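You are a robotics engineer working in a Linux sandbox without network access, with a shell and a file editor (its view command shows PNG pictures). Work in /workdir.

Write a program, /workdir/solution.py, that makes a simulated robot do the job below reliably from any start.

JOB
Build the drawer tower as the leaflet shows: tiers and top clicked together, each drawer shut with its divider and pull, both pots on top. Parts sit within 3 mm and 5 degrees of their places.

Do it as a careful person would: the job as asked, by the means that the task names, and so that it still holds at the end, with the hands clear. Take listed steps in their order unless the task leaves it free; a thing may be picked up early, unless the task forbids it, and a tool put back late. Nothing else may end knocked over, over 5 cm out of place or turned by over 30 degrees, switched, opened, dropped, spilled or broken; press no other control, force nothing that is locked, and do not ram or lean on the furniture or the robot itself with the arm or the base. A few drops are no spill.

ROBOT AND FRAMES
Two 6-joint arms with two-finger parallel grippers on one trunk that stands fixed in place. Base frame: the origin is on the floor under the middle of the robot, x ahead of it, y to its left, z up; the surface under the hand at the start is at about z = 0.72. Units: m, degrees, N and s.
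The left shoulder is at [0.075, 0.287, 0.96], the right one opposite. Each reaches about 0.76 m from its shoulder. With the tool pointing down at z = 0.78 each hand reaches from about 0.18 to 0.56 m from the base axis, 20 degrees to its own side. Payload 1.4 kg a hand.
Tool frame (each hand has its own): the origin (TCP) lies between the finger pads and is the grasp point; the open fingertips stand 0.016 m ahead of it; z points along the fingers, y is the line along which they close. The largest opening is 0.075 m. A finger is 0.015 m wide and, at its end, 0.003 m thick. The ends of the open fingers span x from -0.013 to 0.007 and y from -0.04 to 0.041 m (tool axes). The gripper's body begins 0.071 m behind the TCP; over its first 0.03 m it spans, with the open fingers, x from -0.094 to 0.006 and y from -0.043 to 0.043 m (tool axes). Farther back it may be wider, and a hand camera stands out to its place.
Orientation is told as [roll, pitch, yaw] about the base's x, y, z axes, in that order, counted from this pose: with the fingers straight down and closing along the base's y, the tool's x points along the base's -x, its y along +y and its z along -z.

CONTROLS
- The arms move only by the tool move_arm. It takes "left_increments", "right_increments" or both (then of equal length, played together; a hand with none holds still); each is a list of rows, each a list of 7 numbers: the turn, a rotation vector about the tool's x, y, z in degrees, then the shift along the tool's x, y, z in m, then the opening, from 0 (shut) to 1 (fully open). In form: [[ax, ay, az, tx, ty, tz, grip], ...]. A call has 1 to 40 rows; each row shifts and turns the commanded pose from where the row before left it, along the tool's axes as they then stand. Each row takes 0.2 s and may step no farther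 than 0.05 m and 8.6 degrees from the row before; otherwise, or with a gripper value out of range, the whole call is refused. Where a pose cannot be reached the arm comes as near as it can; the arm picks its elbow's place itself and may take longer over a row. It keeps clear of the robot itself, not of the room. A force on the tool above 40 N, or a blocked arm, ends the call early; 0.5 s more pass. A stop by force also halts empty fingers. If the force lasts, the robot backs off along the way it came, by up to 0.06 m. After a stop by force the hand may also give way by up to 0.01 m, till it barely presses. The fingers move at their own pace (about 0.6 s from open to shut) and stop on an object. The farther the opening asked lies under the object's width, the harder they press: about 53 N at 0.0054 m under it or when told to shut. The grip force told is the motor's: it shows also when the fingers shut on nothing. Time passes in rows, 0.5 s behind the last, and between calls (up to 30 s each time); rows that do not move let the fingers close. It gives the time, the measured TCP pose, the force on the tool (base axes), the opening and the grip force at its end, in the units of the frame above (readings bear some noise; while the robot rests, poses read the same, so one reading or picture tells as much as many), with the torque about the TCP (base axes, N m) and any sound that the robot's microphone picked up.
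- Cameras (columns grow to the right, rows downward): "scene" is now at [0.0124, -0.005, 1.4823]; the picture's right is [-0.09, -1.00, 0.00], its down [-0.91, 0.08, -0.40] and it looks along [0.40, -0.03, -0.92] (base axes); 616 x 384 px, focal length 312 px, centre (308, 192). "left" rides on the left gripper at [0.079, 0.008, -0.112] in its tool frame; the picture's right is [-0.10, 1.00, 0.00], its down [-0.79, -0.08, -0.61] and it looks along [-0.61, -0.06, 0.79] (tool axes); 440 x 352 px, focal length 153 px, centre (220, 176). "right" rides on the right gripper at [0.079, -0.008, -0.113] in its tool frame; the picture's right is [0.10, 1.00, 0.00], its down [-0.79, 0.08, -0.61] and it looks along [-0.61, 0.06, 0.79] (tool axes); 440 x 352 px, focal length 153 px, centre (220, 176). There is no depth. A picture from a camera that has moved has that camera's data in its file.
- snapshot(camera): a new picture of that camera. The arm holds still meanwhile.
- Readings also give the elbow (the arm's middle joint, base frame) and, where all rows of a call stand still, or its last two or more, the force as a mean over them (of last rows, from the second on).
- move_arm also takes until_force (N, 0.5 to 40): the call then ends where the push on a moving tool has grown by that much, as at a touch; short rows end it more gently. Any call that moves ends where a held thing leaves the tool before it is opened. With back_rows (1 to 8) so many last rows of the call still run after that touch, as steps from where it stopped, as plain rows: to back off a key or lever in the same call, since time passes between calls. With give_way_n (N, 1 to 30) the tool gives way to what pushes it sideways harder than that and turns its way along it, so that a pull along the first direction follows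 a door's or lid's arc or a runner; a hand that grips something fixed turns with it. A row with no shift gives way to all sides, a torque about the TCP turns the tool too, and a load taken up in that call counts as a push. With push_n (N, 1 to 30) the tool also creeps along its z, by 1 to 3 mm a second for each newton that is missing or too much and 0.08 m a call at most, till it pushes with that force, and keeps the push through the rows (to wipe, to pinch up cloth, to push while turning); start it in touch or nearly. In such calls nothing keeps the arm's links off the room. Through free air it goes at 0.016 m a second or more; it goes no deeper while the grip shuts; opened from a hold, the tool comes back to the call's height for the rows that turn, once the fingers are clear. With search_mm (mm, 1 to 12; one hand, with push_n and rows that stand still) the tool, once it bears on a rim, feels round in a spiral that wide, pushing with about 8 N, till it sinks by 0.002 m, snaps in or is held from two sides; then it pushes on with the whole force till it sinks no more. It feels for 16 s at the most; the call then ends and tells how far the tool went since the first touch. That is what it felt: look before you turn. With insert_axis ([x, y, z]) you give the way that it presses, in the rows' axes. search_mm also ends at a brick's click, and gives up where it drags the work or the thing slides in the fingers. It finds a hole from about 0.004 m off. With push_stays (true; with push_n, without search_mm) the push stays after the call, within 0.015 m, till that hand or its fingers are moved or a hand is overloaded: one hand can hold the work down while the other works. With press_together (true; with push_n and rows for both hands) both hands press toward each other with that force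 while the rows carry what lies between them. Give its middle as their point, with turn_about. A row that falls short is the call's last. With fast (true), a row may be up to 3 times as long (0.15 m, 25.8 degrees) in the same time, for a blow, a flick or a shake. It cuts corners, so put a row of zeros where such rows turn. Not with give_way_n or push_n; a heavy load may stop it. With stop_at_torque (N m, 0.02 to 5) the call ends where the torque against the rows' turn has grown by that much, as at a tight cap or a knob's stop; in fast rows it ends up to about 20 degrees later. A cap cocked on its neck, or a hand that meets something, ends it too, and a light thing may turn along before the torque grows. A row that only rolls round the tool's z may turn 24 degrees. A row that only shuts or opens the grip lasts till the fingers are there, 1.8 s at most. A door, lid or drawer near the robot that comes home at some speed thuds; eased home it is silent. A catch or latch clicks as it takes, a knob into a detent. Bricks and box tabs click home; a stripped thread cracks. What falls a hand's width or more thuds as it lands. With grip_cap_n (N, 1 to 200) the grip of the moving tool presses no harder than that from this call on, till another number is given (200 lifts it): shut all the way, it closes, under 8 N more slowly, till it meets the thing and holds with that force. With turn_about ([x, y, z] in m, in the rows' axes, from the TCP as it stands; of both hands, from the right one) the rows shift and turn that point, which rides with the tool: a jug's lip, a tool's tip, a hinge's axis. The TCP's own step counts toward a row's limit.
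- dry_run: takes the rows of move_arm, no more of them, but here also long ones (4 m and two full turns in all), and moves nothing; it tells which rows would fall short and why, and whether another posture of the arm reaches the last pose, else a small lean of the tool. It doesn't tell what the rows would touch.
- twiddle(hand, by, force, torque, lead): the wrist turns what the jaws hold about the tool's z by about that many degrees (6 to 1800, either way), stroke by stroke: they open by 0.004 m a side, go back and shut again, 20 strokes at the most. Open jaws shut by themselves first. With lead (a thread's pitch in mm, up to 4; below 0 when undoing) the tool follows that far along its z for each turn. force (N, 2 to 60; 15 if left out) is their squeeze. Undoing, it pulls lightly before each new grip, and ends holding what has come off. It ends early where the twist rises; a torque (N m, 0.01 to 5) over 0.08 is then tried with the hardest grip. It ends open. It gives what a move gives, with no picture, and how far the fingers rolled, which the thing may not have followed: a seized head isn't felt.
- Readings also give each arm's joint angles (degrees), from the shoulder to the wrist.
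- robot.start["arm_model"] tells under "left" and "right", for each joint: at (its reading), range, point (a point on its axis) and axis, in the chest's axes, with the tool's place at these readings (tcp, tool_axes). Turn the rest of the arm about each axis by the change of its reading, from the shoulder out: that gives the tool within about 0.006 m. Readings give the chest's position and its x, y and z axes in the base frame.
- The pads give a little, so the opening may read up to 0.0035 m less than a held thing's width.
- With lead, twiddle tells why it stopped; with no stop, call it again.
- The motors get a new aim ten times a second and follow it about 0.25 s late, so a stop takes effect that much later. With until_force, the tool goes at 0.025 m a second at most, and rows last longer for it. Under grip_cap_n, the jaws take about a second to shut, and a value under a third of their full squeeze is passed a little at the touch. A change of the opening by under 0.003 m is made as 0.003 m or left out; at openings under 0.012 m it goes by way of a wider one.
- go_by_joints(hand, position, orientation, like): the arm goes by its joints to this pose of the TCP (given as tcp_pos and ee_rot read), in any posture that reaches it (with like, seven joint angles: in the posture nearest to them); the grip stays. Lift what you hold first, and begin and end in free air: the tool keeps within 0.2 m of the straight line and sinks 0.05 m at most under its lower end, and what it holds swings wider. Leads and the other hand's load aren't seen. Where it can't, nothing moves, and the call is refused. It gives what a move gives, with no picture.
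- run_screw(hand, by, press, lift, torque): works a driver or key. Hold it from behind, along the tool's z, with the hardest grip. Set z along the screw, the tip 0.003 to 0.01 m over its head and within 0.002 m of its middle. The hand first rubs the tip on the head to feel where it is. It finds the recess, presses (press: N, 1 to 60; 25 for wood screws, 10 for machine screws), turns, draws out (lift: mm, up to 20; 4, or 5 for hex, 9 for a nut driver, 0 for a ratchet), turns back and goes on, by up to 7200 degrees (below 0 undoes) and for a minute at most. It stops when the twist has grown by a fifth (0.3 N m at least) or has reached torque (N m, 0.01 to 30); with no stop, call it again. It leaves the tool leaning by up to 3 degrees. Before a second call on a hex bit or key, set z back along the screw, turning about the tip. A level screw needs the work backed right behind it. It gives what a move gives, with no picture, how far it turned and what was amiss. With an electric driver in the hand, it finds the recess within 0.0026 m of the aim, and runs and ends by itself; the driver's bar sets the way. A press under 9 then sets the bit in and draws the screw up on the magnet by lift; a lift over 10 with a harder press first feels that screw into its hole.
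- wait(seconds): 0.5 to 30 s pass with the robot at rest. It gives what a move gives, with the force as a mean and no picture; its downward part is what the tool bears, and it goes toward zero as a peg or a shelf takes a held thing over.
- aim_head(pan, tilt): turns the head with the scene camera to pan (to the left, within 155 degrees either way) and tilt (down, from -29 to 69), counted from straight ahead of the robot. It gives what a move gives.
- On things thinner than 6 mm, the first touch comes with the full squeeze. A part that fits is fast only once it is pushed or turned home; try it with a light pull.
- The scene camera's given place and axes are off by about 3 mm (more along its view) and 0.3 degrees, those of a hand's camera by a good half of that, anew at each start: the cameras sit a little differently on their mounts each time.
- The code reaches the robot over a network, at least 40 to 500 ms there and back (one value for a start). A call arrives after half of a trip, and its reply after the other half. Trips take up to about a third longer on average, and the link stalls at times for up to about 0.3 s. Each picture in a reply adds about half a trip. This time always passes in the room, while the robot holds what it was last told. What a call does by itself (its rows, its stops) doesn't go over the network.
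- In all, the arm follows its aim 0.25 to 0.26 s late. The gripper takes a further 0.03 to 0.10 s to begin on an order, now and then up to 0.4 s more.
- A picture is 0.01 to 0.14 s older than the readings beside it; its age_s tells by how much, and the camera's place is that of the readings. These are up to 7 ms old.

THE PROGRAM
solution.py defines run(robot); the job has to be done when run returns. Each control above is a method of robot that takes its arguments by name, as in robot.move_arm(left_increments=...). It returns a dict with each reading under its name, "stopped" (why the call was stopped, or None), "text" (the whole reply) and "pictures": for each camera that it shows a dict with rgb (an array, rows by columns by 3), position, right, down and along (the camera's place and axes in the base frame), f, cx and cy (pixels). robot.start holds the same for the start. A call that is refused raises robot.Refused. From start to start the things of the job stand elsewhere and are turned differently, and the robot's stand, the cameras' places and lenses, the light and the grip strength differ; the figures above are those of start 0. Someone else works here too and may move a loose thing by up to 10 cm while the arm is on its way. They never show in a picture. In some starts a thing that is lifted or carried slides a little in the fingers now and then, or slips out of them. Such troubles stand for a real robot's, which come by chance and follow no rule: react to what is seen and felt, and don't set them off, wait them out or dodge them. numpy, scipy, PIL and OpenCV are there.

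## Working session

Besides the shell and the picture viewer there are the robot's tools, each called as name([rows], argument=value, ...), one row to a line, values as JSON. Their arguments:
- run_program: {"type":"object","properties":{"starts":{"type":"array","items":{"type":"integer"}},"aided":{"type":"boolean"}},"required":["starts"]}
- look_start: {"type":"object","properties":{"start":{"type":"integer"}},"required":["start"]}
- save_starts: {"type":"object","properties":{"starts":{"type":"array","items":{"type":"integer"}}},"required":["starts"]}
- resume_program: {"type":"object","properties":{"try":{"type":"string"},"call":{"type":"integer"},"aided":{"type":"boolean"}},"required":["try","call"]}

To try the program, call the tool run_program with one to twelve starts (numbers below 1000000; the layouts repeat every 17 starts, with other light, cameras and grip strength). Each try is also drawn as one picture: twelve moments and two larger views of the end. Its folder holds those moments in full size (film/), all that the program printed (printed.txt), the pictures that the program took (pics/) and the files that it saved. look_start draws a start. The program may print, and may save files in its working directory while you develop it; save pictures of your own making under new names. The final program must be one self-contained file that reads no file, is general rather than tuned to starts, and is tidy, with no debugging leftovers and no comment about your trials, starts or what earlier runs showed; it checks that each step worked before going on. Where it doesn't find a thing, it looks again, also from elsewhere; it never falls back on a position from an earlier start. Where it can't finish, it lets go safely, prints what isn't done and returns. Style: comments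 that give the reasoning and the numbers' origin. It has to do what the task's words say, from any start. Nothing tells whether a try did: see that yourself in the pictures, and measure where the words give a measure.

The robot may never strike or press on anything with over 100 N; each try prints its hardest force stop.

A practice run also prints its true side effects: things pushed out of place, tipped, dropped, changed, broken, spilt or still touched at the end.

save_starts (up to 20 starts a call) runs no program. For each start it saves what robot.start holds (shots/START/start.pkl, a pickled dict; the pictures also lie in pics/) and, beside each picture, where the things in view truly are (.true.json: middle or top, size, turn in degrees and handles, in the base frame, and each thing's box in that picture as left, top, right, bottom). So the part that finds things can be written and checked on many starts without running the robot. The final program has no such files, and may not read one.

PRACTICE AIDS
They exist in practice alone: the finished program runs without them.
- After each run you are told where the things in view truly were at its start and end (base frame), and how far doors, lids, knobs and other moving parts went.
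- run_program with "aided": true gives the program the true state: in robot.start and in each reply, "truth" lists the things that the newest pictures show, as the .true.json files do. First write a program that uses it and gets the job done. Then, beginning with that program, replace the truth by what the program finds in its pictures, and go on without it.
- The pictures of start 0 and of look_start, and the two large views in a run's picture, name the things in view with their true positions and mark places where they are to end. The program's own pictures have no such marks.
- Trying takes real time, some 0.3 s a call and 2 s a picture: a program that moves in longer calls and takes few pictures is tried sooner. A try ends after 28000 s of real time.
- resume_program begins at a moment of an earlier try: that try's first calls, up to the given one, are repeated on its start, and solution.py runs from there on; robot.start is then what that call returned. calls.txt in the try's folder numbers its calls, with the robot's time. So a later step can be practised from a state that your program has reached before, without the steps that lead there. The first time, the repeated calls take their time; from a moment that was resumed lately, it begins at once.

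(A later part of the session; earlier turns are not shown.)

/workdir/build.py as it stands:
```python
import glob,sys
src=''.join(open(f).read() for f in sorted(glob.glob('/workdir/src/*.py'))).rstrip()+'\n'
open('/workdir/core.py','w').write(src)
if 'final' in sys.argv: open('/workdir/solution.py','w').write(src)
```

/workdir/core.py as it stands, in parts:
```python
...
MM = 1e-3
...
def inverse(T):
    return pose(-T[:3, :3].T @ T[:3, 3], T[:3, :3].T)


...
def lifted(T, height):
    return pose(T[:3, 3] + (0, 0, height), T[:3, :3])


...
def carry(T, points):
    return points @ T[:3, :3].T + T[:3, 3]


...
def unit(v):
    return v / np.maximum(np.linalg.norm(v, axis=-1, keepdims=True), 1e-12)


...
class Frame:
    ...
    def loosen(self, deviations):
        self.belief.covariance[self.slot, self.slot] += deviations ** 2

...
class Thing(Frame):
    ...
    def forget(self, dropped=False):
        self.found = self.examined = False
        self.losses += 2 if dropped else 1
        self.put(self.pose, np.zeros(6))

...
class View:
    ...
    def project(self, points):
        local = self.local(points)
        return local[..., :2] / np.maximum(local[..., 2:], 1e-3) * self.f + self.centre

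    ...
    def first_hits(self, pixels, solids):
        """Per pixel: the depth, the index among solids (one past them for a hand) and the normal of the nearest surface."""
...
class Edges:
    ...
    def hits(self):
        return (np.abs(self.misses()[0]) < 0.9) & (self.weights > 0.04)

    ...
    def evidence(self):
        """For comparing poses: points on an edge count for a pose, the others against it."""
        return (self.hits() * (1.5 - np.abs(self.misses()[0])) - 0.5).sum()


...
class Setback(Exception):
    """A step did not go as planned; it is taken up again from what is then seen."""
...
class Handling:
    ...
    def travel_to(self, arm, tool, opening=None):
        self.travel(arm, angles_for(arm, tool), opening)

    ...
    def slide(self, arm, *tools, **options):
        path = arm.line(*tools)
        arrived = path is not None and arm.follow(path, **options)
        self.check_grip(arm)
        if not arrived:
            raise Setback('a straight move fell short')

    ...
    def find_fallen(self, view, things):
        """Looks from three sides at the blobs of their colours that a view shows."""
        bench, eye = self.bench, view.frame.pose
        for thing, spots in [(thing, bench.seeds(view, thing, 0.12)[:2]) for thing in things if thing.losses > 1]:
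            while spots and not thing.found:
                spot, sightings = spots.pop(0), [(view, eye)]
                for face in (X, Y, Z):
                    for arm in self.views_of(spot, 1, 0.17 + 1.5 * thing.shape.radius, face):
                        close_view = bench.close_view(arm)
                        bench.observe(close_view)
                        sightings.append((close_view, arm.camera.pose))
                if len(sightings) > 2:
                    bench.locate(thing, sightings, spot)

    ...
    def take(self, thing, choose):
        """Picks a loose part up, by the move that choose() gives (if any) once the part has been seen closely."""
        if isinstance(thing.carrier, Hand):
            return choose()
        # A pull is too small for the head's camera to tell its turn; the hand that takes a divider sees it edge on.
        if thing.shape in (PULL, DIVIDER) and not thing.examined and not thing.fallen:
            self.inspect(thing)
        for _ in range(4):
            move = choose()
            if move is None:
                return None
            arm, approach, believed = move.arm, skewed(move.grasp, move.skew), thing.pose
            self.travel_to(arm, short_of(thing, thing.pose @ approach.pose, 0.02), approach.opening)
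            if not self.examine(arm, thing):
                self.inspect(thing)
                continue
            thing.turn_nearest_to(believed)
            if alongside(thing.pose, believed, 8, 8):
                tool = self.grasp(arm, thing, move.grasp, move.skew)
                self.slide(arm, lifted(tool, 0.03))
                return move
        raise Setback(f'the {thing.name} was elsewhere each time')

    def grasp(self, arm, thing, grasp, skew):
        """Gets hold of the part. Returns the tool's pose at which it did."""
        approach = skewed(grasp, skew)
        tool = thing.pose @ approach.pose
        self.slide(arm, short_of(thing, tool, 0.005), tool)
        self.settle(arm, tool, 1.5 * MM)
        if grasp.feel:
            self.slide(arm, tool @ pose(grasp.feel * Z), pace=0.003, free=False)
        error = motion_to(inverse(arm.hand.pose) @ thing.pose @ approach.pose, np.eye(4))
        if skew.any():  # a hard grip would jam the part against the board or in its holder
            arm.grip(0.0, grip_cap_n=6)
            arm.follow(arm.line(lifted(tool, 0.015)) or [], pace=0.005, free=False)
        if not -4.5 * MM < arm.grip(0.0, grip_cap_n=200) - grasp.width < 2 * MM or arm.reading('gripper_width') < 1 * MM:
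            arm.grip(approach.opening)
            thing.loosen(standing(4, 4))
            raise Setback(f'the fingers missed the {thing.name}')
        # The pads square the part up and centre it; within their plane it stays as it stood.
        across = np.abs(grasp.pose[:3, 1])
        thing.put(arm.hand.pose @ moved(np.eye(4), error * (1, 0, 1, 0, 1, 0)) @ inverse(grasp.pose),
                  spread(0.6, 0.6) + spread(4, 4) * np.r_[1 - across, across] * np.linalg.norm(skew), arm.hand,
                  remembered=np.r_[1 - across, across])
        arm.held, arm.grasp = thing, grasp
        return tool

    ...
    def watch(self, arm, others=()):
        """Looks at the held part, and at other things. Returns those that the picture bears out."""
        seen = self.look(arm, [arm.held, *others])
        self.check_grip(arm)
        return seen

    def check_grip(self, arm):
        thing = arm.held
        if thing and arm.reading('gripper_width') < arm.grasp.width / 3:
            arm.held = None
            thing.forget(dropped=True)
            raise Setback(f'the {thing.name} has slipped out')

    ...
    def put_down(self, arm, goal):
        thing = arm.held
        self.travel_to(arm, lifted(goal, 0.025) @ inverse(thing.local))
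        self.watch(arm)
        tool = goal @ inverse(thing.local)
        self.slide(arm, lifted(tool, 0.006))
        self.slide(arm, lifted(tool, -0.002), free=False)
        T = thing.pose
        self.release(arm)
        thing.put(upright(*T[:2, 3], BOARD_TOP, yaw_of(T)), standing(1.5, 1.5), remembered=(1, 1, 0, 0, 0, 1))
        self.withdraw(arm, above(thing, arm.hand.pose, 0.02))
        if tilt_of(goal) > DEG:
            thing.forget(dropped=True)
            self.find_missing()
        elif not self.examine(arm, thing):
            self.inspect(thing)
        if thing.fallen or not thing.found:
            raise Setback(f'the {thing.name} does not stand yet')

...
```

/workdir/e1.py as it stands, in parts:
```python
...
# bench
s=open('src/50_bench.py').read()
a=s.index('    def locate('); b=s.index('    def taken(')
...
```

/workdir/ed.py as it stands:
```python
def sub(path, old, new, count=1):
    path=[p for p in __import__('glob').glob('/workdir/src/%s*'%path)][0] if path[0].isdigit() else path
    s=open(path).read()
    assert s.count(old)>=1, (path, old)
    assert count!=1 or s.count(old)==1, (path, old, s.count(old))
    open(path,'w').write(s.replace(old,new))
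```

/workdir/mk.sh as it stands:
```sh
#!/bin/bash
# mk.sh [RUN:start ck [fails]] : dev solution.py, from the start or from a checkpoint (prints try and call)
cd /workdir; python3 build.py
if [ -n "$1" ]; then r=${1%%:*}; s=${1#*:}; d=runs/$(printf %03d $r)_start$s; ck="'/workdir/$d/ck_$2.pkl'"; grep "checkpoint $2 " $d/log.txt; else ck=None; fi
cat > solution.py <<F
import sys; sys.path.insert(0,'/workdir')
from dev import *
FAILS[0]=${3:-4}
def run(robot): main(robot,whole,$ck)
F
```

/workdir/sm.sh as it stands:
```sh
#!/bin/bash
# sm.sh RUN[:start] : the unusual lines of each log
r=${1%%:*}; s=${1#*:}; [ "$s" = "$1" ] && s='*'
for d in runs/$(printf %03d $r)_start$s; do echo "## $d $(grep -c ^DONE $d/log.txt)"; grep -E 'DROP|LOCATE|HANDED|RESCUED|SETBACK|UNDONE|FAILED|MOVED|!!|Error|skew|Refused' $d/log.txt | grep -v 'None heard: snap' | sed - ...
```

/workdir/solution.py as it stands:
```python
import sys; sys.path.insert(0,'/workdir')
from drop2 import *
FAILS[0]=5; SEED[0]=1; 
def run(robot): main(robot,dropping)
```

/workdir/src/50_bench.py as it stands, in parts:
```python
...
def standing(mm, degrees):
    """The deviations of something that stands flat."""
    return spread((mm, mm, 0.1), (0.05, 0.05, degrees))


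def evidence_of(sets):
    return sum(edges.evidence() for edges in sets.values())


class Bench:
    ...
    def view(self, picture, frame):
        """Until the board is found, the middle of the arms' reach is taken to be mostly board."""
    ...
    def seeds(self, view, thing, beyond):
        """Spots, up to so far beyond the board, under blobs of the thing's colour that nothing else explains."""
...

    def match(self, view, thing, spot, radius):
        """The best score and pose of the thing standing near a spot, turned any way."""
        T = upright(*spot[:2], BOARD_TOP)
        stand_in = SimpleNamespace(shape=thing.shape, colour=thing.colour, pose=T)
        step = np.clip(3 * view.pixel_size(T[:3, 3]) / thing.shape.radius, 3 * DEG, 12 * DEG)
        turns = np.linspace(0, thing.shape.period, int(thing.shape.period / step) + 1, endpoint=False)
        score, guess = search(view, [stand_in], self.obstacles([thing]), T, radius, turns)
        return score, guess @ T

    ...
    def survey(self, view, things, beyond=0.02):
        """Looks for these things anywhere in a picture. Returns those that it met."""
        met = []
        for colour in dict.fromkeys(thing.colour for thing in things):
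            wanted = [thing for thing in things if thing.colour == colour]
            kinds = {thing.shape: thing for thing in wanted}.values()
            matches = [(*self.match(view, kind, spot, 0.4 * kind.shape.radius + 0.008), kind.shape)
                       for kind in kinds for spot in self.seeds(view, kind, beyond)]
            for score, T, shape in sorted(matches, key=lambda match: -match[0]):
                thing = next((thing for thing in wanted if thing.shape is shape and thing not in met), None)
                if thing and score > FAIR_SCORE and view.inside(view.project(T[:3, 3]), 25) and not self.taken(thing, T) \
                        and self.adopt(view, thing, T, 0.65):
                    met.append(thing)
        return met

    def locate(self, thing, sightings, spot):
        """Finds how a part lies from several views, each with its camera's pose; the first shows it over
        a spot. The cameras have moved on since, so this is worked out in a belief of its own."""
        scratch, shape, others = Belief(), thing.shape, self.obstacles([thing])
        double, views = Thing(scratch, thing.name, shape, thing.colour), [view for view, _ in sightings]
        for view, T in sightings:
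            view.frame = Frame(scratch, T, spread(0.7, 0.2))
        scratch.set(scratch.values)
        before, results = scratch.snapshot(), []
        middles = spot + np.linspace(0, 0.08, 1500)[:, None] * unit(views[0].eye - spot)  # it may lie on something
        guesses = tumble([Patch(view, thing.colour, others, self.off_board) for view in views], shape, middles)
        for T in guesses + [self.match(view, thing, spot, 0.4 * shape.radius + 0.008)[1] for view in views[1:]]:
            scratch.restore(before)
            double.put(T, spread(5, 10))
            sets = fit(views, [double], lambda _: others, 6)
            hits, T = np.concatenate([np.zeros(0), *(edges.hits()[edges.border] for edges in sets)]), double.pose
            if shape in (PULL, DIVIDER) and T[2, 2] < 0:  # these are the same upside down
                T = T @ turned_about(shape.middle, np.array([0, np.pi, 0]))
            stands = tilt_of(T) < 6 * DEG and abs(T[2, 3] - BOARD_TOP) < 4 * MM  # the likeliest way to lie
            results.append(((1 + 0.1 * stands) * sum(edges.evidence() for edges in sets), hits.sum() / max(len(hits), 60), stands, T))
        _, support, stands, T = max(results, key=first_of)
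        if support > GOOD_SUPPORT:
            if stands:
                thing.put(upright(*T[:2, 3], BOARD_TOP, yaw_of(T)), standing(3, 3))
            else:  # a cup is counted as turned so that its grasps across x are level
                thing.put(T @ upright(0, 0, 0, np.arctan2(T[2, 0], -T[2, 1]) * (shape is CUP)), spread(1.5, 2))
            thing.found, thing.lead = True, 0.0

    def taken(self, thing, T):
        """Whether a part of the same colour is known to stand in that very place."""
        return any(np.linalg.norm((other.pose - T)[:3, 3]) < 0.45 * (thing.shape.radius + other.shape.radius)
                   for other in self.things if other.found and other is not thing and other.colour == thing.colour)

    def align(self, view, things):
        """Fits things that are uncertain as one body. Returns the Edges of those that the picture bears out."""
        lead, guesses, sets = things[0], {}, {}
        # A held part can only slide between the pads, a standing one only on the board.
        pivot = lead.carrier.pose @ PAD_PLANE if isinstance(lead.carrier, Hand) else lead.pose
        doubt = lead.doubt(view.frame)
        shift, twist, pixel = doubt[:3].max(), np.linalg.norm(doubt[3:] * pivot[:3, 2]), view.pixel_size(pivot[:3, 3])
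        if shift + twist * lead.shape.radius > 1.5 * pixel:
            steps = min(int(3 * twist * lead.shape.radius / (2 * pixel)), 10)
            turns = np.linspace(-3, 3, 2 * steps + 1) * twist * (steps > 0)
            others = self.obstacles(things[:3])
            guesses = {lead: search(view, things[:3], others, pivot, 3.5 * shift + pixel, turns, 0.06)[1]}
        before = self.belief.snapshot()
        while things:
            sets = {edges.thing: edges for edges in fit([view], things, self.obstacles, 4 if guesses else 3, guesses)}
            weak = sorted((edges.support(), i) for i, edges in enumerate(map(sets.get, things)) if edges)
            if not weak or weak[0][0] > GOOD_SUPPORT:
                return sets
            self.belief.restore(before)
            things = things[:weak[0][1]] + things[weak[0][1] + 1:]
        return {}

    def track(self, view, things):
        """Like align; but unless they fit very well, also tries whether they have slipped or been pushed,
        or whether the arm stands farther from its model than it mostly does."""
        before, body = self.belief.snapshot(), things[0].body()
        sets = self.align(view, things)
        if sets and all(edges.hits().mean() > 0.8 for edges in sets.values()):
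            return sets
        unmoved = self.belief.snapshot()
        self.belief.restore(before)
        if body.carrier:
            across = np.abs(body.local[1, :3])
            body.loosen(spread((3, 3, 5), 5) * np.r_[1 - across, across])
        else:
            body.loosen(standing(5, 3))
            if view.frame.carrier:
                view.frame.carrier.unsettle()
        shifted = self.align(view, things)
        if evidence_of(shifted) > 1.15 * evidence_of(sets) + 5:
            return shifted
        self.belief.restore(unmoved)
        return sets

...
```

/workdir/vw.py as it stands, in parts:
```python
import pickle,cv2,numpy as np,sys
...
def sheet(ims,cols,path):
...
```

```bash
cd /workdir; sed -i "s/grep -v 'None heard: snap'/grep -Ev 'None heard: (snap|thud)|has slipped'/" sm.sh; ./sm.sh 48 125 3 50
```

```text
## runs/048_start3 1
DROP divider row 31 of 34 at [ 0.356 -0.018 0.806] n=109
 LOCATE n=122 divider views 4 found True fallen True tilt 89 true tilt 90 z 12 err [ 2. 0. -2.]
 LOCATE n=143 divider views 4 found True fallen True tilt 87 true tilt 90 z 1 err [ 2. -0. -2.]
SETBACK n=143 the divider does not stand yet [rescue, put_down]
SETBACK n=156 the fingers missed the divider [rescue, fetch, take, grasp]
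 MOVED [divider]
 LOCATE n=167 divider views 4 found True fallen True tilt 86 true tilt 90 z 1 err [ 3. 0. -2.]
 HANDED n=187
 RESCUED divider
DROP drawer row 9 of 12 at [0.398 0.022 0.847] n=246
 LOCATE n=259 drawer views 4 found True fallen True tilt 90 true tilt 90 z 59 err [ 1. -0. 1.]
 grasp drawer left skew [33. 0.] [-41. -21. 35.] x [ 0. -0.7 -0.7] w 2.1 n=266
 RESCUED drawer
 insert pull 1 FAILED [ 4.5 0.6 18.3 0.1 -0.4 0.2] true [ 3.5 0.6 19.2 1. ] tilt 0
DROP divider row 9 of 34 at [ 0.455 -0.271 0.839] n=340
 LOCATE n=353 divider views 4 found True fallen True tilt 87 true tilt 90 z 1 err [ 3. -0. -1.]
 HANDED n=372
 RESCUED divider
DROP drawer row 16 of 23 at [0.407 0.122 0.886] n=437
 LOCATE n=450 drawer views 4 found True fallen True tilt 22 true tilt 23 z 39 err [ 1. -1. -0.]
 RESCUED drawer
DROP top tray row 9 of 12 at [ 0.431 -0.003 0.889] n=532
 LOCATE n=545 top_tray views 4 found True fallen False tilt 0 true tilt 0 z 10 err [ 2. -0. 0.]
 insert clip_pot 1 FAILED [ 1.7 1.4 5.4 0.3 -0.4 0.2] true [1. 0.8 5.5 0. ] tilt 0
DROP pen cup row 4 of 19 at [ 0.258 -0.251 0.9 ] n=604
 LOCATE n=617 pen_cup views 4 found True fallen False tilt 0 true tilt 0 z 30 err [2. 0. 0.]
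## runs/048_start4 0
DROP divider row 16 of 34 at [ 0.363 -0.13 0.81 ] n=122
 LOCATE n=135 divider views 4 found True fallen True tilt 88 true tilt 90 z 61 err [-2. 0. 0.]
 HANDED n=153
 RESCUED divider
 insert divider 1 FAILED [-1.4 1.4 30.6 -0. 0.3 0. ] true [-3.5 1.4 30.5 1. ] tilt 180
 insert divider -1 FAILED [ 1. 0.3 31.2 0.1 -0.7 0. ] true [-1.4 0.7 31.5 1. ] tilt 179
DROP divider row 16 of 35 at [ 0.387 -0.124 0.869] n=250
 LOCATE n=263 divider views 4 found True fallen False tilt 0 true tilt 180 z 15 err [-2. 1. 0.]
 insert teal 1 FAILED [ 3.1 -0. 6.9 -0.2 -0.7 0.2] true [1.4 0. 7. 0. ] tilt 1
DROP pull row 7 of 14 at [ 0.289 -0.177 0.905] n=342
 LOCATE n=355 pull views 4 found True fallen False tilt 0 true tilt 0 z 10 err [-3. 1. -0.]
DROP divider row 13 of 14 at [0.342 0.015 0.879] n=387
 LOCATE n=400 divider views 4 found False fallen False tilt 0 true tilt 10 z 137 err [ 80. -20. -122.]
 LOCATE n=409 divider views 4 found False fallen False tilt 0 true tilt 10 z 137 err [ 8. 316. -122.]
 LOCATE n=415 divider views 4 found False fallen False tilt 0 true tilt 10 z 137 err [ 4. 240. -122.]
 LOCATE n=423 divider views 4 found False fallen False tilt 0 true tilt 10 z 137 err [ 208. -76. -122.]
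 LOCATE n=429 divider views 4 found False fallen False tilt 0 true tilt 10 z 137 err [ 172. -60. -122.]
 LOCATE n=438 divider views 4 found False fallen False tilt 0 true tilt 10 z 137 err [ 28. -104. -122.]
 LOCATE n=444 divider views 4 found False fallen False tilt 0 true tilt 10 z 137 err [ 60. -132. -122.]
 LOCATE n=458 divider views 4 found False fallen False tilt 0 true tilt 10 z 137 err [ 4. -80. -122.]
 LOCATE n=464 divider views 4 found False fallen False tilt 0 true tilt 10 z 137 err [ -28. -52. -122.]
 LOCATE n=472 divider views 4 found False fallen False tilt 0 true tilt 10 z 137 err [ -12. -132. -122.]
SETBACK n=475 no divider is to be found [nearest]
 LOCATE n=486 divider views 4 found False fallen False tilt 0 true tilt 10 z 137 err [ 76. -16. -122.]
 LOCATE n=495 divider views 4 found False fallen False tilt 0 true tilt 10 z 137 err [ 8. 304. -122.]
 LOCATE n=501 divider views 4 found False fallen False tilt 0 true tilt 10 z 137 err [ 28. 228. -122.]
 LOCATE n=509 divider views 4 found False fallen False tilt 0 true tilt 10 z 137 err [ 188. -72. -122.]
 LOCATE n=515 divider views 4 found False fallen False tilt 0 true tilt 10 z 137 err [ 204. -108. -122.]
 LOCATE n=524 divider views 4 found False fallen False tilt 0 true tilt 10 z 137 err [ 16. -152. -122.]
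 LOCATE n=530 divider views 4 found False fallen False tilt 0 true tilt 10 z 137 err [ 48. -176. -122.]
 LOCATE n=544 divider views 4 found False fallen False tilt 0 true tilt 10 z 137 err [ -4. -76. -122.]
 LOCATE n=552 divider views 4 found False fallen False tilt 0 true tilt 10 z 137 err [ -8. -152. -122.]
 LOCATE n=558 divider views 4 found False fallen False tilt 0 true tilt 10 z 137 err [ -20. -116. -122.]
SETBACK n=561 no divider is to be found [nearest]
 LOCATE n=572 divider views 4 found False fallen False tilt 0 true tilt 10 z 137 err [ 76. -16. -122.]
 LOCATE n=581 divider views 4 found False fallen False tilt 0 true tilt 10 z 137 err [ 12. 268. -122.]
 LOCATE n=587 divider views 4 found False fallen False tilt 0 true tilt 10 z 137 err [ 4. 308. -122.]
 LOCATE n=596 divider views 4 found False fallen False tilt 0 true tilt 10 z 137 err [ 192. -76. -122.]
 LOCATE n=602 divider views 4 found False fallen False tilt 0 true tilt 10 z 137 err [ 204. -112. -122.]
 LOCATE n=610 divider views 4 found False fallen False tilt 0 true tilt 10 z 137 err [ 124. -56. -122.]
 LOCATE n=616 divider views 4 found False fallen False tilt 0 true tilt 10 z 137 err [ 172. -124. -122.]
 LOCATE n=630 divider views 4 found False fallen False tilt 0 true tilt 10 z 137 err [ -8. -72. -122.]
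 LOCATE n=638 divider views 4 found False fallen False tilt 0 true tilt 10 z 137 err [ -8. -160. -122.]
 LOCATE n=644 divider views 4 found False fallen False tilt 0 true tilt 10 z 137 err [ -20. -124. -122.]
SETBACK n=647 no divider is to be found [nearest]
 LOCATE n=661 divider views 4 found False fallen False tilt 0 true tilt 10 z 137 err [ 24. 288. -122.]
 LOCATE n=667 divider views 4 found False fallen False tilt 0 true tilt 10 z 137 err [ 24. 244. -122.]
 LOCATE n=675 divider views 4 found False fallen False tilt 0 true tilt 10 z 137 err [ 208. -80. -122.]
 LOCATE n=681 divider views 4 found False fallen False tilt 0 true tilt 10 z 137 err [ 172. -64. -122.]
 LOCATE n=690 divider views 4 found False fallen False tilt 0 true tilt 10 z 137 err [ 40. -148. -122.]
## runs/048_start5 0
DROP divider row 19 of 35 at [ 0.368 -0.149 0.87 ] n=208
 LOCATE n=221 divider views 4 found True fallen True tilt 89 true tilt 90 z 1 err [-5. -1. 3.]
 LOCATE n=241 divider views 4 found True fallen True tilt 83 true tilt 90 z 1 err [-5. -2. 0.]
SETBACK n=241 the divider does not stand yet [rescue, put_down]
 HANDED n=262
 RESCUED divider
DROP teal tier row 8 of 14 at [0.428 0.011 0.869] n=284
 LOCATE n=297 teal views 4 found True fallen True tilt 51 true tilt 52 z 64 err [-5. -1. -0.]
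 RESCUED teal
DROP pull row 2 of 15 at [ 0.31 -0.295 0.867] n=368
 LOCATE n=381 pull views 4 found True fallen False tilt 0 true tilt 0 z 10 err [-5. -1. -0.]
DROP clip pot row 14 of 25 at [0.317 0.003 0.93 ] n=455
 LOCATE n=467 clip_pot views 4 found False fallen False tilt 4 true tilt 90 z 166 err [ 83. -2. -149.]
 LOCATE n=473 clip_pot views 4 found False fallen False tilt 4 true tilt 90 z 166 err [ 115. 2. -149.]
 LOCATE n=486 clip_pot views 4 found False fallen False tilt 4 true tilt 90 z 166 err [ 119. -138. -149.]
 LOCATE n=492 clip_pot views 4 found False fallen False tilt 4 true tilt 90 z 166 err [ 155. -118. -149.]
 LOCATE n=509 clip_pot views 4 found False fallen False tilt 4 true tilt 90 z 166 err [-157. 14. -149.]
SETBACK n=511 no clip pot is to be found [nearest]
 LOCATE n=522 clip_pot views 4 found False fallen False tilt 4 true tilt 90 z 166 err [ 83. -2. -149.]
 LOCATE n=528 clip_pot views 4 found False fallen False tilt 4 true tilt 90 z 166 err [ 115. 2. -149.]
 LOCATE n=541 clip_pot views 4 found False fallen False tilt 4 true tilt 90 z 166 err [ 123. -138. -149.]
 LOCATE n=547 clip_pot views 4 found False fallen False tilt 4 true tilt 90 z 166 err [ 151. -122. -149.]
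 LOCATE n=565 clip_pot views 4 found False fallen False tilt 4 true tilt 90 z 166 err [-161. 10. -149.]
SETBACK n=567 no clip pot is to be found [nearest]
 LOCATE n=578 clip_pot views 4 found False fallen False tilt 4 true tilt 90 z 166 err [ 87. -2. -149.]
 LOCATE n=584 clip_pot views 4 found False fallen False tilt 4 true tilt 90 z 166 err [ 55. 2. -149.]
 LOCATE n=597 clip_pot views 4 found False fallen False tilt 4 true tilt 90 z 166 err [ 123. -146. -149.]
 LOCATE n=603 clip_pot views 4 found False fallen False tilt 4 true tilt 90 z 166 err [ 151. -130. -149.]
 LOCATE n=621 clip_pot views 4 found False fallen False tilt 4 true tilt 90 z 166 err [-157. 10. -149.]
 LOCATE n=627 clip_pot views 4 found False fallen False tilt 4 true tilt 90 z 166 err [-169. -22. -149.]
SETBACK n=629 no clip pot is to be found [nearest]
 LOCATE n=640 clip_pot views 4 found False fallen False tilt 4 true tilt 90 z 166 err [ 83. -2. -149.]
 LOCATE n=646 clip_pot views 4 found False fallen False tilt 4 true tilt 90 z 166 err [ 115. 2. -149.]
 LOCATE n=659 clip_pot views 4 found False fallen False tilt 4 true tilt 90 z 166 err [ 135. -134. -149.]
 LOCATE n=665 clip_pot views 4 found False fallen False tilt 4 true tilt 90 z 166 err [ 155. -106. -149.]
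 LOCATE n=683 clip_pot views 4 found False fallen False tilt 4 true tilt 90 z 166 err [-165. 10. -149.]
SETBACK n=685 no clip pot is to be found [nearest]
UNDONE
## runs/048_start6 0
 MOVED [pull]
 LOCATE n=103 pull views 4 found True fallen False tilt 0 true tilt 0 z 10 err [-4. -1. -0.]
DROP divider row 18 of 33 at [ 0.382 -0.165 0.81 ] n=132
 LOCATE n=145 divider views 4 found True fallen True tilt 88 true tilt 90 z 1 err [-4. -0. -2.]
 HANDED n=163
 RESCUED divider
SETBACK n=170 a straight move fell short [build_in, insert, slide]
 insert divider 1 FAILED [ 4.4 -1. 26.9 -0.1 -0.6 0.4] true [ 4.4 -0.8 30.5 0. ] tilt 178
 insert pink 1 FAILED [ 1.9 1.1 6.9 0.3 -0.5 0.2] true [2.2 2.1 7. 0. ] tilt 1
 insert pink -1 FAILED [ 2.2 -0.4 6.9 0.1 -0.7 0.3] true [2.9 1.4 7. 1. ] tilt 1
SETBACK n=241 a straight move fell short [build_in, fetch, take, grasp, slide]
SETBACK n=268 there is no way to grasp the pull [build_in, fetch, clear_away, fetch]
SETBACK n=272 there is no way to grasp the pull [build_in, fetch, clear_away, fetch]
SETBACK n=274 there is no way to grasp the pull [build_in, fetch, clear_away, fetch]
 ...
UNDONE
## runs/048_start7 0
DROP pink tier row 15 of 27 at [0.485 0.128 0.9 ] n=129
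 LOCATE n=142 pink views 4 found True fallen True tilt 4 true tilt 5 z 73 err [-4. -1. 1.]
 RESCUED pink
DROP pull row 7 of 9 at [ 0.291 -0.064 0.838] n=206
 LOCATE n=219 pull views 4 found True fallen False tilt 0 true tilt 0 z 10 err [-3. -1. -0.]
DROP divider row 31 of 35 at [ 0.358 -0.034 0.866] n=248
 LOCATE n=261 divider views 4 found True fallen True tilt 89 true tilt 90 z 17 err [-3. -1. -1.]
 HANDED n=277
 RESCUED divider
DROP pull row 6 of 15 at [ 0.289 -0.28 0.902] n=367
 LOCATE n=380 pull views 4 found True fallen False tilt 0 true tilt 0 z 10 err [-3. 0. -0.]
DROP divider row 9 of 13 at [ 0.37 -0.033 0.896] n=409
 LOCATE n=422 divider views 4 found True fallen True tilt 85 true tilt 86 z 20 err [-4. 1. -1.]
 HANDED n=440
 RESCUED divider
DROP clip pot row 2 of 14 at [0.25 0.112 0.871] n=486
 LOCATE n=499 clip_pot views 4 found True fallen False tilt 0 true tilt 0 z 17 err [-3. -1. 0.]
DROP pen cup row 11 of 20 at [ 0.291 -0.068 0.935] n=525
SETBACK n=550 no pen cup is to be found [nearest]
SETBACK n=574 no pen cup is to be found [nearest]
SETBACK n=598 no pen cup is to be found [nearest]
 ...
UNDONE
## runs/048_start8 1
DROP divider row 11 of 33 at [ 0.441 -0.248 0.839] n=194
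 LOCATE n=207 divider views 4 found True fallen False tilt 0 true tilt 5 z 15 err [3. 6. 0.]
DROP teal tier row 10 of 26 at [0.429 0.131 0.841] n=238
 LOCATE n=251 teal views 4 found True fallen False tilt 0 true tilt 0 z 25 err [3. 6. 0.]
DROP divider row 9 of 29 at [ 0.48 -0.261 0.9 ] n=327
 LOCATE n=340 divider views 4 found True fallen True tilt 78 true tilt 104 z 9 err [ 7. 6. -1.]
 HANDED n=358
 RESCUED divider
 insert divider 1 FAILED [ 2.7 0.8 18.5 0.3 -2.4 0. ] true [-0.7 0. 16.5 -1. ] tilt 175
DROP top tray row 9 of 14 at [ 0.445 -0.092 0.9 ] n=405
 LOCATE n=418 top_tray views 4 found True fallen True tilt 15 true tilt 15 z 31 err [ 5. 6. -0.]
 RESCUED top_tray
DROP clip pot row 6 of 9 at [ 0.342 -0.069 0.929] n=467
 grasp clip_pot right skew [ 0. 14.] [ 0. -8. 33.] x [0. 0.9 0.5] w 39.2 n=484
DROP pen cup row 7 of 14 at [ 0.4 -0.143 0.934] n=503
 LOCATE n=515 pen_cup views 4 found True fallen True tilt 90 true tilt 90 z 22 err [5. 7. 0.]
 RESCUED pen_cup
```

```bash
cd /workdir && sed -n '/checkpoint s4 /,$p' runs/048_start6/log.txt | grep -v '  look' | cut -c1-190 | head -40; grep -A3 'insert clip_pot' runs/048_start8/log.txt | grep -v look | cut -c1-150; sed -n '/DROP clip/,/grasp clip/p' runs/048_start8/log.txt | cut -c1-120
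```

```text
== checkpoint s4 call 222 t=454 real 628
!! [229 t=463 move_arm] None heard: snap
 clicked pink_tier
STEP drawer [ 0.363 -0.42 ] n=231
 survey n=234 1 wanted; not met: ['drawer']
 survey n=236 1 wanted; not met: ['drawer']
SETBACK n=241 a straight move fell short ['advance', 'build_in', 'fetch', 'take', 'grasp', 'slide']
== checkpoint b241 call 241 t=524 real 734
Setback: a straight move fell short
STEP drawer [0.311 0.365] n=246
 grasp drawer left  [-22. -58.  31.] x [-1.  0.  0.] w 1.9 n=250
 insert drawer 1 OK [ 0.2 -0.1  0.3  0.1  0.   0.2] true [-0.   0.1  0.8  0. ] tilt 0
 built drawer [ 0.1 -0.3  0.   0.   0.   0. ] true [-0.   0.1  0.8  0. ] tilt 0
== checkpoint s5 call 264 t=558 real 781
STEP pull [ 0.351 -0.318] n=265
SETBACK n=268 there is no way to grasp the pull ['advance', 'build_in', 'fetch', 'clear_away', 'fetch']
== checkpoint b268 call 268 t=573 real 807
Setback: there is no way to grasp the pull
STEP pull [ 0.351 -0.318] n=272
SETBACK n=272 there is no way to grasp the pull ['advance', 'build_in', 'fetch', 'clear_away', 'fetch']
== checkpoint b272 call 272 t=582 real 829
Setback: there is no way to grasp the pull
STEP pull [ 0.351 -0.318] n=274
SETBACK n=274 there is no way to grasp the pull ['advance', 'build_in', 'fetch', 'clear_away', 'fetch']
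== checkpoint b274 call 274 t=582 real 852
Setback: there is no way to grasp the pull
STEP pull [ 0.351 -0.318] n=276
SETBACK n=276 there is no way to grasp the pull ['advance', 'build_in', 'fetch', 'clear_away', 'fetch']
== checkpoint b276 call 276 t=582 real 875
Setback: there is no way to grasp the pull
STEP pull [ 0.351 -0.318] n=278
SETBACK n=278 there is no way to grasp the pull ['advance', 'build_in', 'fetch', 'clear_away', 'fetch']
== checkpoint b278 call 278 t=582 real 908
Setback: there is no way to grasp the pull
UNDONE ['the teal tier is not built in', 'the top tray is not built in', 'the drawer is not built in', 'the clip pot is not built in', 'the pen cup is not built in', 'the divider is not buil
 insert clip_pot 1 OK [-0.4  0.2 -1.4 -0.3  0.  -0.7] true [-0.9  0.4  0.5  0. ] tilt 1
 built clip_pot [-0.1  0.1 -0.  -0.  -0.  -0.5] true [-0.9  0.4  0.5  0. ] tilt 0
== checkpoint s13 call 496 t=960 real 1389
DROP clip pot row 6 of 9 at [ 0.342 -0.069  0.929] n=467
SETBACK n=469 the clip pot has slipped out ['advance', 'build_in', 'travel_to', 'travel', 'go', 'check_grip']
== checkpoint b469 call 469 t=913 real 1317
Setback: the clip pot has slipped out
 survey n=473 0 wanted; not met: []
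  look 475 0.0s 
 survey n=475 1 wanted; not met: ['clip_pot']
  look 477 0.0s pink_tier:36/0.94/0.96 purple_tier:17/0.94/0.94
 survey n=477 1 wanted; not met: []
STEP clip_pot [ 0.39  -0.109] n=477
  look 479 0.0s teal_tier:69/0.96/0.97 pink_tier:65/0.98/0.98 purple_tier:52/1.00/1.00
 grasp clip_pot right skew [ 0. 14.] [ 0. -8. 33.] x [0.  0.9 0.5] w 39.2 n=484
```

View /workdir/runs/048_start6/film.png

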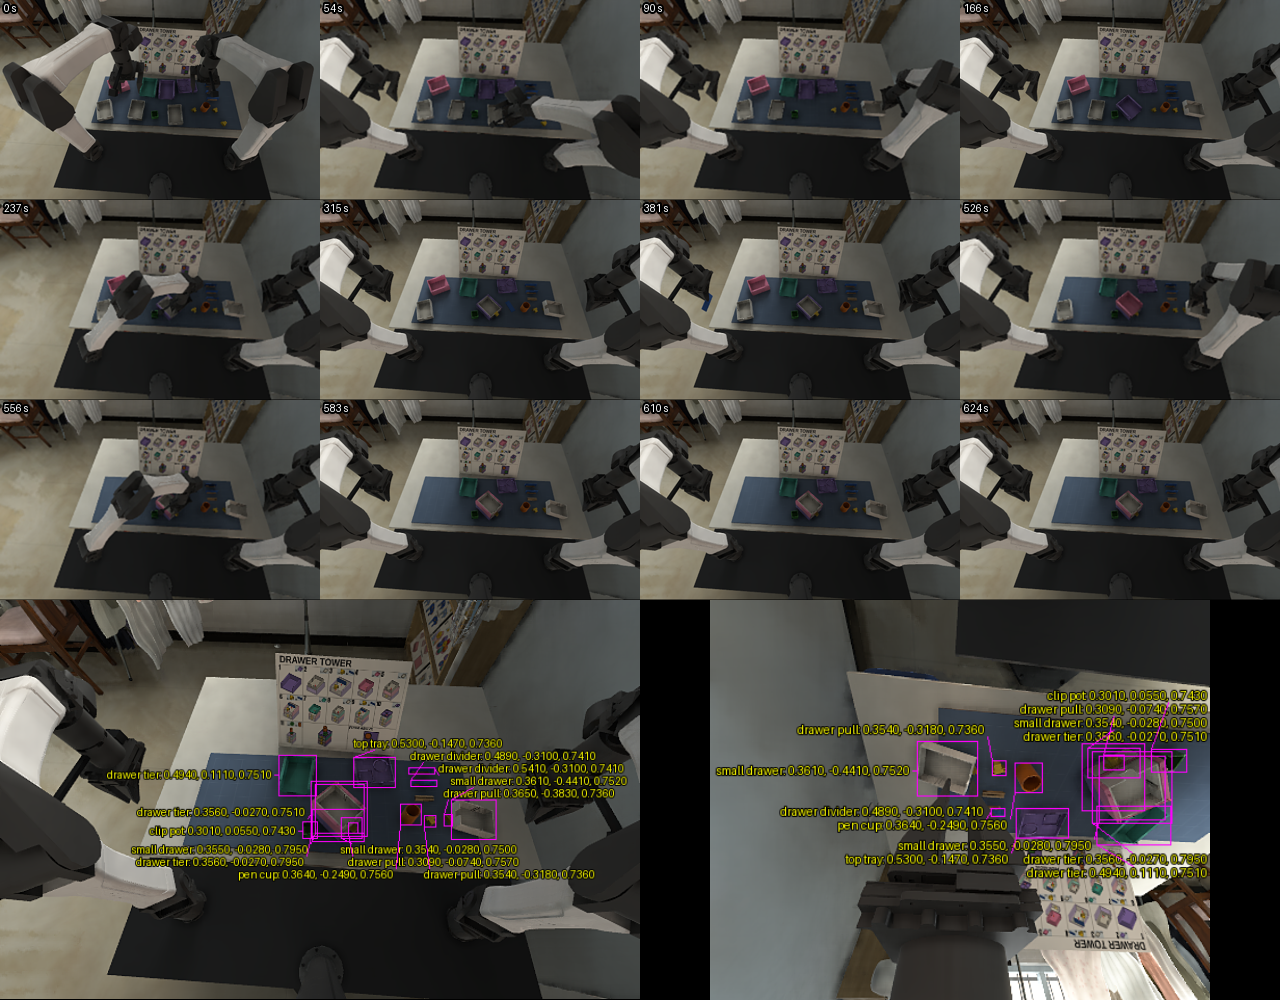

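```bash
cd /workdir && sed -n '1,/checkpoint s1 /p' runs/048_start6/log.txt | cut -c1-170 | sed -n '8,48p'; sed -n '/n=231/,/call 241/p' runs/048_start6/log.txt | cut -c1-170
```

```text
 survey n=18 1 wanted; not met: []
== checkpoint stock call 18 t=60 real 78
  look 21 0.1s drawer:83/1.00/0.98 top_tray:59/1.00/0.93 purple_tier:96/0.84/0.91
  look 23 0.1s drawer:108/0.96/0.94 top_tray:84/1.00/0.91
  look 25 0.1s top_tray:96/0.97/0.95
  look 27 0.1s top_tray:72/1.00/0.97 purple_tier:154/0.92/0.91 teal_tier:46/0.80/0.78
 grasp drawer right  [ 8. 58. 31.] x [1. 0. 0.] w 2.2 n=30
 put_down drawer [ 0.36  -0.416]
  look 33 0.1s top_tray:141/0.74/0.80 drawer:126/1.00/0.98
  look 38 0.3s top_tray:141/0.77/0.87 LOST:drawer
 survey n=38 1 wanted; not met: ['drawer']
  look 40 0.0s 
 survey n=40 1 wanted; not met: ['drawer']
  look 42 0.0s 
  look 44 0.1s top_tray:135/0.96/0.92 teal_tier:112/0.83/0.88
 grasp purple_tier right  [ 48. -16.  36.] x [ 0.  -1.  -0.3] w 8.5 n=47
 put_down purple_tier [ 0.35 -0.03]
  look 50 0.2s top_tray:164/0.91/0.92 drawer:71/0.94/0.83 pink_tier:8/1.00/1.00 purple_tier:121/0.93/0.91
  look 55 0.1s top_tray:164/0.93/0.90 drawer:121/0.90/0.86 teal_tier:41/0.85/0.95 pink_tier:26/0.92/0.92 purple_tier:105/0.98/0.95
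== checkpoint s0 call 55 t=162 real 211
 MOVED ['pull']
 survey n=58 1 wanted; not met: ['pull']
  look 60 0.1s drawer:156/0.76/0.70 top_tray:15/0.73/0.81
 survey n=60 1 wanted; not met: ['pull']
  look 62 0.1s purple_tier:130/1.00/0.99 top_tray:97/0.97/0.93 teal_tier:147/0.89/0.90 drawer:74/0.93/0.86
 survey n=62 1 wanted; not met: ['pull']
  look 64 0.1s drawer:148/0.99/0.96 purple_tier:146/0.98/0.97 teal_tier:74/0.95/0.95 drawer:115/0.95/0.90
 survey n=64 1 wanted; not met: ['pull']
  look 66 0.1s drawer:97/0.97/0.95 drawer:156/0.92/0.93 purple_tier:91/0.92/0.92
 survey n=66 1 wanted; not met: ['pull']
  look 68 0.1s top_tray:94/1.00/0.95
 survey n=68 1 wanted; not met: ['pull']
  look 70 0.1s top_tray:130/1.00/0.97 purple_tier:168/0.96/0.97
 survey n=70 1 wanted; not met: ['pull']
  look 72 0.1s teal_tier:139/1.00/0.99 purple_tier:173/0.99/0.91 drawer:19/1.00/1.00 top_tray:56/1.00/0.96
 survey n=72 1 wanted; not met: ['pull']
  look 75 0.1s pink_tier:144/0.98/0.88 drawer:115/1.00/0.87 drawer:112/0.94/0.85
 survey n=75 1 wanted; not met: ['pull']
STEP drawer [0.323 0.167] n=75
  look 77 0.1s teal_tier:114/0.94/0.84 purple_tier:56/0.95/0.93
 grasp drawer left  [-19. -58.  40.] x [-1.  0.  0.] w 1.9 n=80
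STEP drawer [ 0.363 -0.42 ] n=231
  look 234 0.3s top_tray:136/0.88/0.92 LOST:drawer
 survey n=234 1 wanted; not met: ['drawer']
  look 236 0.0s 
 survey n=236 1 wanted; not met: ['drawer']
  look 238 0.0s 
  look 240 0.2s top_tray:164/0.41/0.57 drawer:145/0.83/0.63 JUMP drawer [ 0.3 -4.2  0.  -0.  -0.  -0.6]
SETBACK n=241 a straight move fell short ['advance', 'build_in', 'fetch', 'take', 'grasp', 'slide']
== checkpoint b241 call 241 t=524 real 734
```

```bash
cd /workdir && python3 - <<'EOF'
from ed import sub
s=open('src/50_bench.py').read()
a=s.index('    def taken('); b=s.index('    def align(')
s=s[:a]+'''    def taken(self, thing, T, share):
        """Whether a part of the same colour is known to be in that place, to within a share of their size."""
        middle = carry(T, thing.shape.middle)
        return any(np.linalg.norm(carry(other.pose, other.shape.middle) - middle) < share * (thing.shape.radius + other.shape.radius)
                   for other in self.things if other.found and other is not thing and other.colour == thing.colour)

'''+s[b:]
open('src/50_bench.py','w').write(s)
sub('50','not self.taken(thing, T) ','not self.taken(thing, T, 0.45) ')
sub('50','''            results.append(((1 + 0.1 * stands) * sum(edges.evidence() for edges in sets), hits.sum() / max(len(hits), 60), stands, T))
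        _, support, stands, T = max(results, key=first_of)
''','''            if not self.taken(thing, T, 0.15):
                results.append(((1 + 0.1 * stands) * evidence_of(sets), hits.sum() / max(len(hits), 60), stands, T))
        _, support, stands, T = max(results, key=first_of, default=(0, 0, False, None))
''')
sub('50','return sum(edges.evidence() for edges in sets.values())','return sum(edges.evidence() for edges in sets)')
sub('50','evidence_of(shifted) > 1.15 * evidence_of(sets) + 5','evidence_of(shifted.values()) > 1.15 * evidence_of(sets.values()) + 5')
sub('50','''    def match(self''','''    def perch(self, view, spot):
        """Where the line of sight to a spot meets a part, on which the thing seen there must then lie."""
        solids = [thing.solid for thing in self.things if thing.found]
        (depth,), (owner,), _ = view.first_hits(view.project(spot[None]), solids)
        return view.eye + unit(spot - view.eye) * min(np.linalg.norm(spot - view.eye), depth if owner < len(solids) else np.inf)

    def match(self''')
sub('70','''        for thing, spots in [(thing, bench.seeds(view, thing, 0.12)[:2]) for thing in things if thing.losses > 1]:
''','''        leads = {thing: [bench.perch(view, spot) for spot in bench.seeds(view, thing, 0.12)[:2]]
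                 for thing in things if thing.losses > 1}
        for thing, spots in leads.items():
''')
sub('70','''                tool = self.grasp(arm, thing, move.grasp, move.skew)
                self.slide(arm, lifted(tool, 0.03))
                return move
''','''                try:
                    tool = self.grasp(arm, thing, move.grasp, move.skew)
                except Setback:
                    thing.forget(upset=True)
                    raise
                self.slide(arm, lifted(tool, 0.03))
                return move
''')
sub('70','''            thing.loosen(standing(4, 4))
''','')
sub('70','''        self.travel_to(arm, lifted(goal, 0.025) @ inverse(thing.local))
        self.watch(arm)
        tool = goal @ inverse(thing.local)
        self.slide(arm, lifted(tool, 0.006))
        self.slide(arm, lifted(tool, -0.002), free=False)
        T = thing.pose
''','''        self.travel_to(arm, lifted(goal, 0.025) @ inverse(thing.local))
        self.watch(arm)
        tool = goal @ inverse(thing.local)
        self.slide(arm, lifted(tool, 0.006))
        self.slide(arm, lifted(tool, -0.002), free=False)
        self.watch(arm)
        T = thing.pose
        if (thing.shape.outline @ (T - goal)[2, :3] + (T - goal)[2, 3]).max() > 9 * MM:  # half the height of a pull
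            raise Setback(f'something has been put where the {thing.name} was to go')
''')
for f in ('25','70','80'):
    import glob; p=glob.glob('src/%s*'%f)[0]; s=open(p).read(); open(p,'w').write(s.replace('dropped','upset') if f!='80' else s.replace('dropped=True','upset=True'))
EOF
grep -n upset src/*.py; python3 build.py; grep -h 'checkpoint b' runs/048_start[45]/log.txt | head -20
```

```text
src/25_belief.py:113:    def forget(self, upset=False):
src/25_belief.py:115:        self.losses += 2 if upset else 1
src/70_handling.py:220:                    thing.forget(upset=True)
src/70_handling.py:277:            thing.forget(upset=True)
src/70_handling.py:307:            thing.forget(upset=True)
src/80_job.py:342:            thing.forget(upset=True)
== checkpoint b124 call 124 t=273 real 328
== checkpoint b252 call 252 t=510 real 672
== checkpoint b344 call 344 t=684 real 919
== checkpoint b389 call 389 t=773 real 1053
== checkpoint b475 call 475 t=1022 real 1355
== checkpoint b561 call 561 t=1283 real 1618
== checkpoint b647 call 647 t=1535 real 1863
== checkpoint b727 call 727 t=1788 real 2107
== checkpoint b210 call 210 t=484 real 661
== checkpoint b241 call 241 t=558 real 772
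== checkpoint b286 call 286 t=652 real 892
== checkpoint b370 call 370 t=828 real 1157
== checkpoint b457 call 457 t=989 real 1402
== checkpoint b511 call 511 t=1153 real 1585
== checkpoint b567 call 567 t=1322 real 1755
== checkpoint b629 call 629 t=1508 real 1936
== checkpoint b685 call 685 t=1681 real 2104
```

```bash
cd /workdir && sed -i 's/^from dev import \*$/from dev import *\nimport drop2; drop2.P=dict.fromkeys(drop2.P,0)/' mk.sh && ./mk.sh 48:4 b389 4 && cat solution.py
```

```text
== checkpoint b389 call 389 t=773 real 1053
import sys; sys.path.insert(0,'/workdir')
from dev import *
import drop2; drop2.P=dict.fromkeys(drop2.P,0)
FAILS[0]=4
def run(robot): main(robot,whole,'/workdir/runs/048_start4/ck_b389.pkl')
```

resume_program(try="048_start4", call=389, aided=true)

```text
start 4: the program ran to its end; ended at 1691 s after 296 calls; force stops 0; side effects: none; picture: runs/049_start4/film.png
truly, at the start (base frame, m): drawer tier middle [0.514, 0.084, 0.751], turned 82.0 degrees; drawer pull middle [0.333, -0.235, 0.736], turned -79.0 degrees; small drawer middle [0.304, 0.229, 0.743], turned -102.0 degrees; drawer divider middle [0.527, -0.222, 0.741], turned -91.0 degrees; drawer pull middle [0.256, -0.254, 0.736], turned -51.0 degrees; small drawer middle [0.303, 0.029, 0.743], turned -87.0 degrees; drawer divider middle [0.475, -0.221, 0.741], turned -91.0 degrees; drawer divider middle [0.423, -0.219, 0.741], turned -91.0 degrees; drawer pull middle [0.239, -0.055, 0.736], turned -156.0 degrees; small drawer middle [0.346, 0.452, 0.743], turned -41.0 degrees; pen cup middle [0.372, -0.131, 0.756], turned -66.0 degrees; clip pot middle [0.299, 0.131, 0.743], turned 88.0 degrees; drawer tier middle [0.542, 0.411, 0.751],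 turned -177.0 degrees; drawer tier middle [0.498, 0.234, 0.751], turned -87.0 degrees; top tray middle [0.5, -0.044, 0.736], turned -95.0 degrees; work board middle [0.409, 0.081, 0.727], turned -91.0 degrees
truly, at the end (base frame, m): drawer tier middle [0.346, 0.0, 0.751], turned -45.0 degrees; drawer pull middle [0.298, -0.046, 0.802], turned -45.0 degrees; small drawer middle [0.344, -0.001, 0.75], turned -45.0 degrees; drawer divider middle [0.356, 0.008, 0.863], turned -47.0 degrees; drawer pull middle [0.298, -0.046, 0.846], turned -45.0 degrees; small drawer middle [0.345, -0.001, 0.795], turned -45.0 degrees; drawer pull middle [0.298, -0.047, 0.757], turned -45.0 degrees; small drawer middle [0.345, -0.001, 0.839], turned -45.0 degrees; pen cup middle [0.372, -0.131, 0.756], turned -66.0 degrees; clip pot middle [0.299, 0.131, 0.743], turned 88.0 degrees; drawer tier middle [0.346, 0.0, 0.795], turned -45.0 degrees; drawer tier middle [0.346, 0.0, 0.839], turned -45.0 degrees; top tray middle [0.5, -0.044, 0.736], turned -95.0 degrees
```

```bash
cd /workdir && ./sm.sh 49 125 3 6; sed -n 1,22p runs/049_start4/log.txt | cut -c1-150; cat so.py; ls runs/049_start4/pics | head -8
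```

```text
## runs/049_start4 0
 LOCATE n=400 divider views 4 found False fallen False tilt 0 true tilt 180 z 70 err [ 35. -19. 30.]
 LOCATE n=406 divider views 4 found False fallen False tilt 0 true tilt 180 z 70 err [14. 10. 30.]
 LOCATE n=416 divider views 4 found False fallen False tilt 0 true tilt 180 z 70 err [45. -7. 30.]
 LOCATE n=422 divider views 4 found False fallen False tilt 0 true tilt 10 z 137 err [ 31. -21. -28.]
 LOCATE n=430 divider views 4 found False fallen False tilt 0 true tilt 180 z 70 err [ -9. -12. 30.]
 LOCATE n=436 divider views 4 found False fallen False tilt 0 true tilt 180 z 70 err [ 12. -30. 30.]
 survey n=394 0 wanted; not met: []
  look 396 0.1s drawer:118/0.92/0.86 teal_tier:100/0.98/0.95
  look 398 0.1s drawer:47/0.89/0.82 teal_tier:202/0.99/0.97 pink_tier:46/0.98/0.98 purple_tier:44/1.00/1.00
  look 400 0.1s drawer:65/0.97/0.87 teal_tier:87/0.92/0.95
 LOCATE n=400 divider views 4 found False fallen False tilt 0 true tilt 180 z 70 err [ 35. -19.  30.]
  look 402 0.1s drawer:65/0.94/0.87 teal_tier:139/0.91/0.94
  look 404 0.1s drawer:28/0.82/0.74 teal_tier:175/0.99/0.96 pink_tier:91/0.97/0.97 purple_tier:87/0.99/0.99
  look 406 0.1s drawer:118/0.98/0.96 teal_tier:113/1.00/0.94
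 LOCATE n=406 divider views 4 found False fallen False tilt 0 true tilt 180 z 70 err [14. 10. 30.]
  look 408 0.0s 
 survey n=408 1 wanted; not met: ['divider']
  look 410 0.1s drawer:85/0.87/0.80 teal_tier:161/0.91/0.92 pink_tier:25/1.00/0.98 purple_tier:50/0.94/0.94
 survey n=410 1 wanted; not met: ['divider']
  look 412 0.1s drawer:114/0.97/0.88 teal_tier:105/1.00/0.96
  look 414 0.1s drawer:39/0.87/0.82 teal_tier:199/0.98/0.96 pink_tier:60/0.98/0.98 purple_tier:48/1.00/1.00
  look 416 0.1s drawer:52/0.94/0.81 teal_tier:77/0.97/0.98
 LOCATE n=416 divider views 4 found False fallen False tilt 0 true tilt 180 z 70 err [45. -7. 30.]
  look 418 0.1s drawer:103/0.97/0.87 teal_tier:109/0.98/0.95
  look 420 0.1s drawer:22/0.82/0.81 teal_tier:126/0.99/0.86 pink_tier:44/1.00/1.00 purple_tier:42/1.00/1.00
  look 422 0.1s drawer:81/0.98/0.94 teal_tier:92/0.99/0.98
 LOCATE n=422 divider views 4 found False fallen False tilt 0 true tilt 10 z 137 err [ 31. -21. -28.]
  look 424 0.1s pink_tier:72/0.72/0.80 purple_tier:54/0.98/0.99 top_tray:71/0.94/0.93
import cv2,glob,sys
from vw import sheet
# so.py run n1,n2.. [cols] [scale] [x0 y0 x1 y1]
run=glob.glob('/workdir/runs/%03d_*'%int(sys.argv[1]))
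run=[r for r in run if '_start' in r]; a=sys.argv
if ':' in a[2]: st,a[2]=a[2].split(':'); run=[r for r in run if r.endswith('start'+st)]
ns=[int(n) for n in a[2].split(',')]; cols=int(a[3]) if len(a)>3 else 2; sc=float(a[4]) if len(a)>4 else .8
ims=[]
for n in ns:
    im=cv2.imread(run[0]+'/ov/%04d.jpg'%n)
    if len(a)>5: x0,y0,x1,y1=map(int,a[5:9]); im=im[y0:y1,x0:x1]
    im=cv2.resize(im,None,fx=sc,fy=sc,interpolation=cv2.INTER_AREA if sc<1 else cv2.INTER_CUBIC); cv2.putText(im,str(n),(3,14),0,.5,(0,255,255)); ims.append(im)
sheet(ims,cols,'/workdir/v/a.png')
436_scene.json
436_scene.png
437_scene.json
437_scene.png
438_scene.json
438_scene.png
440_left.json
440_left.png
```

```bash
cd /workdir && python3 so.py 49 396,398,400,402,404,406 3 .5
```

```text
(no output)
```

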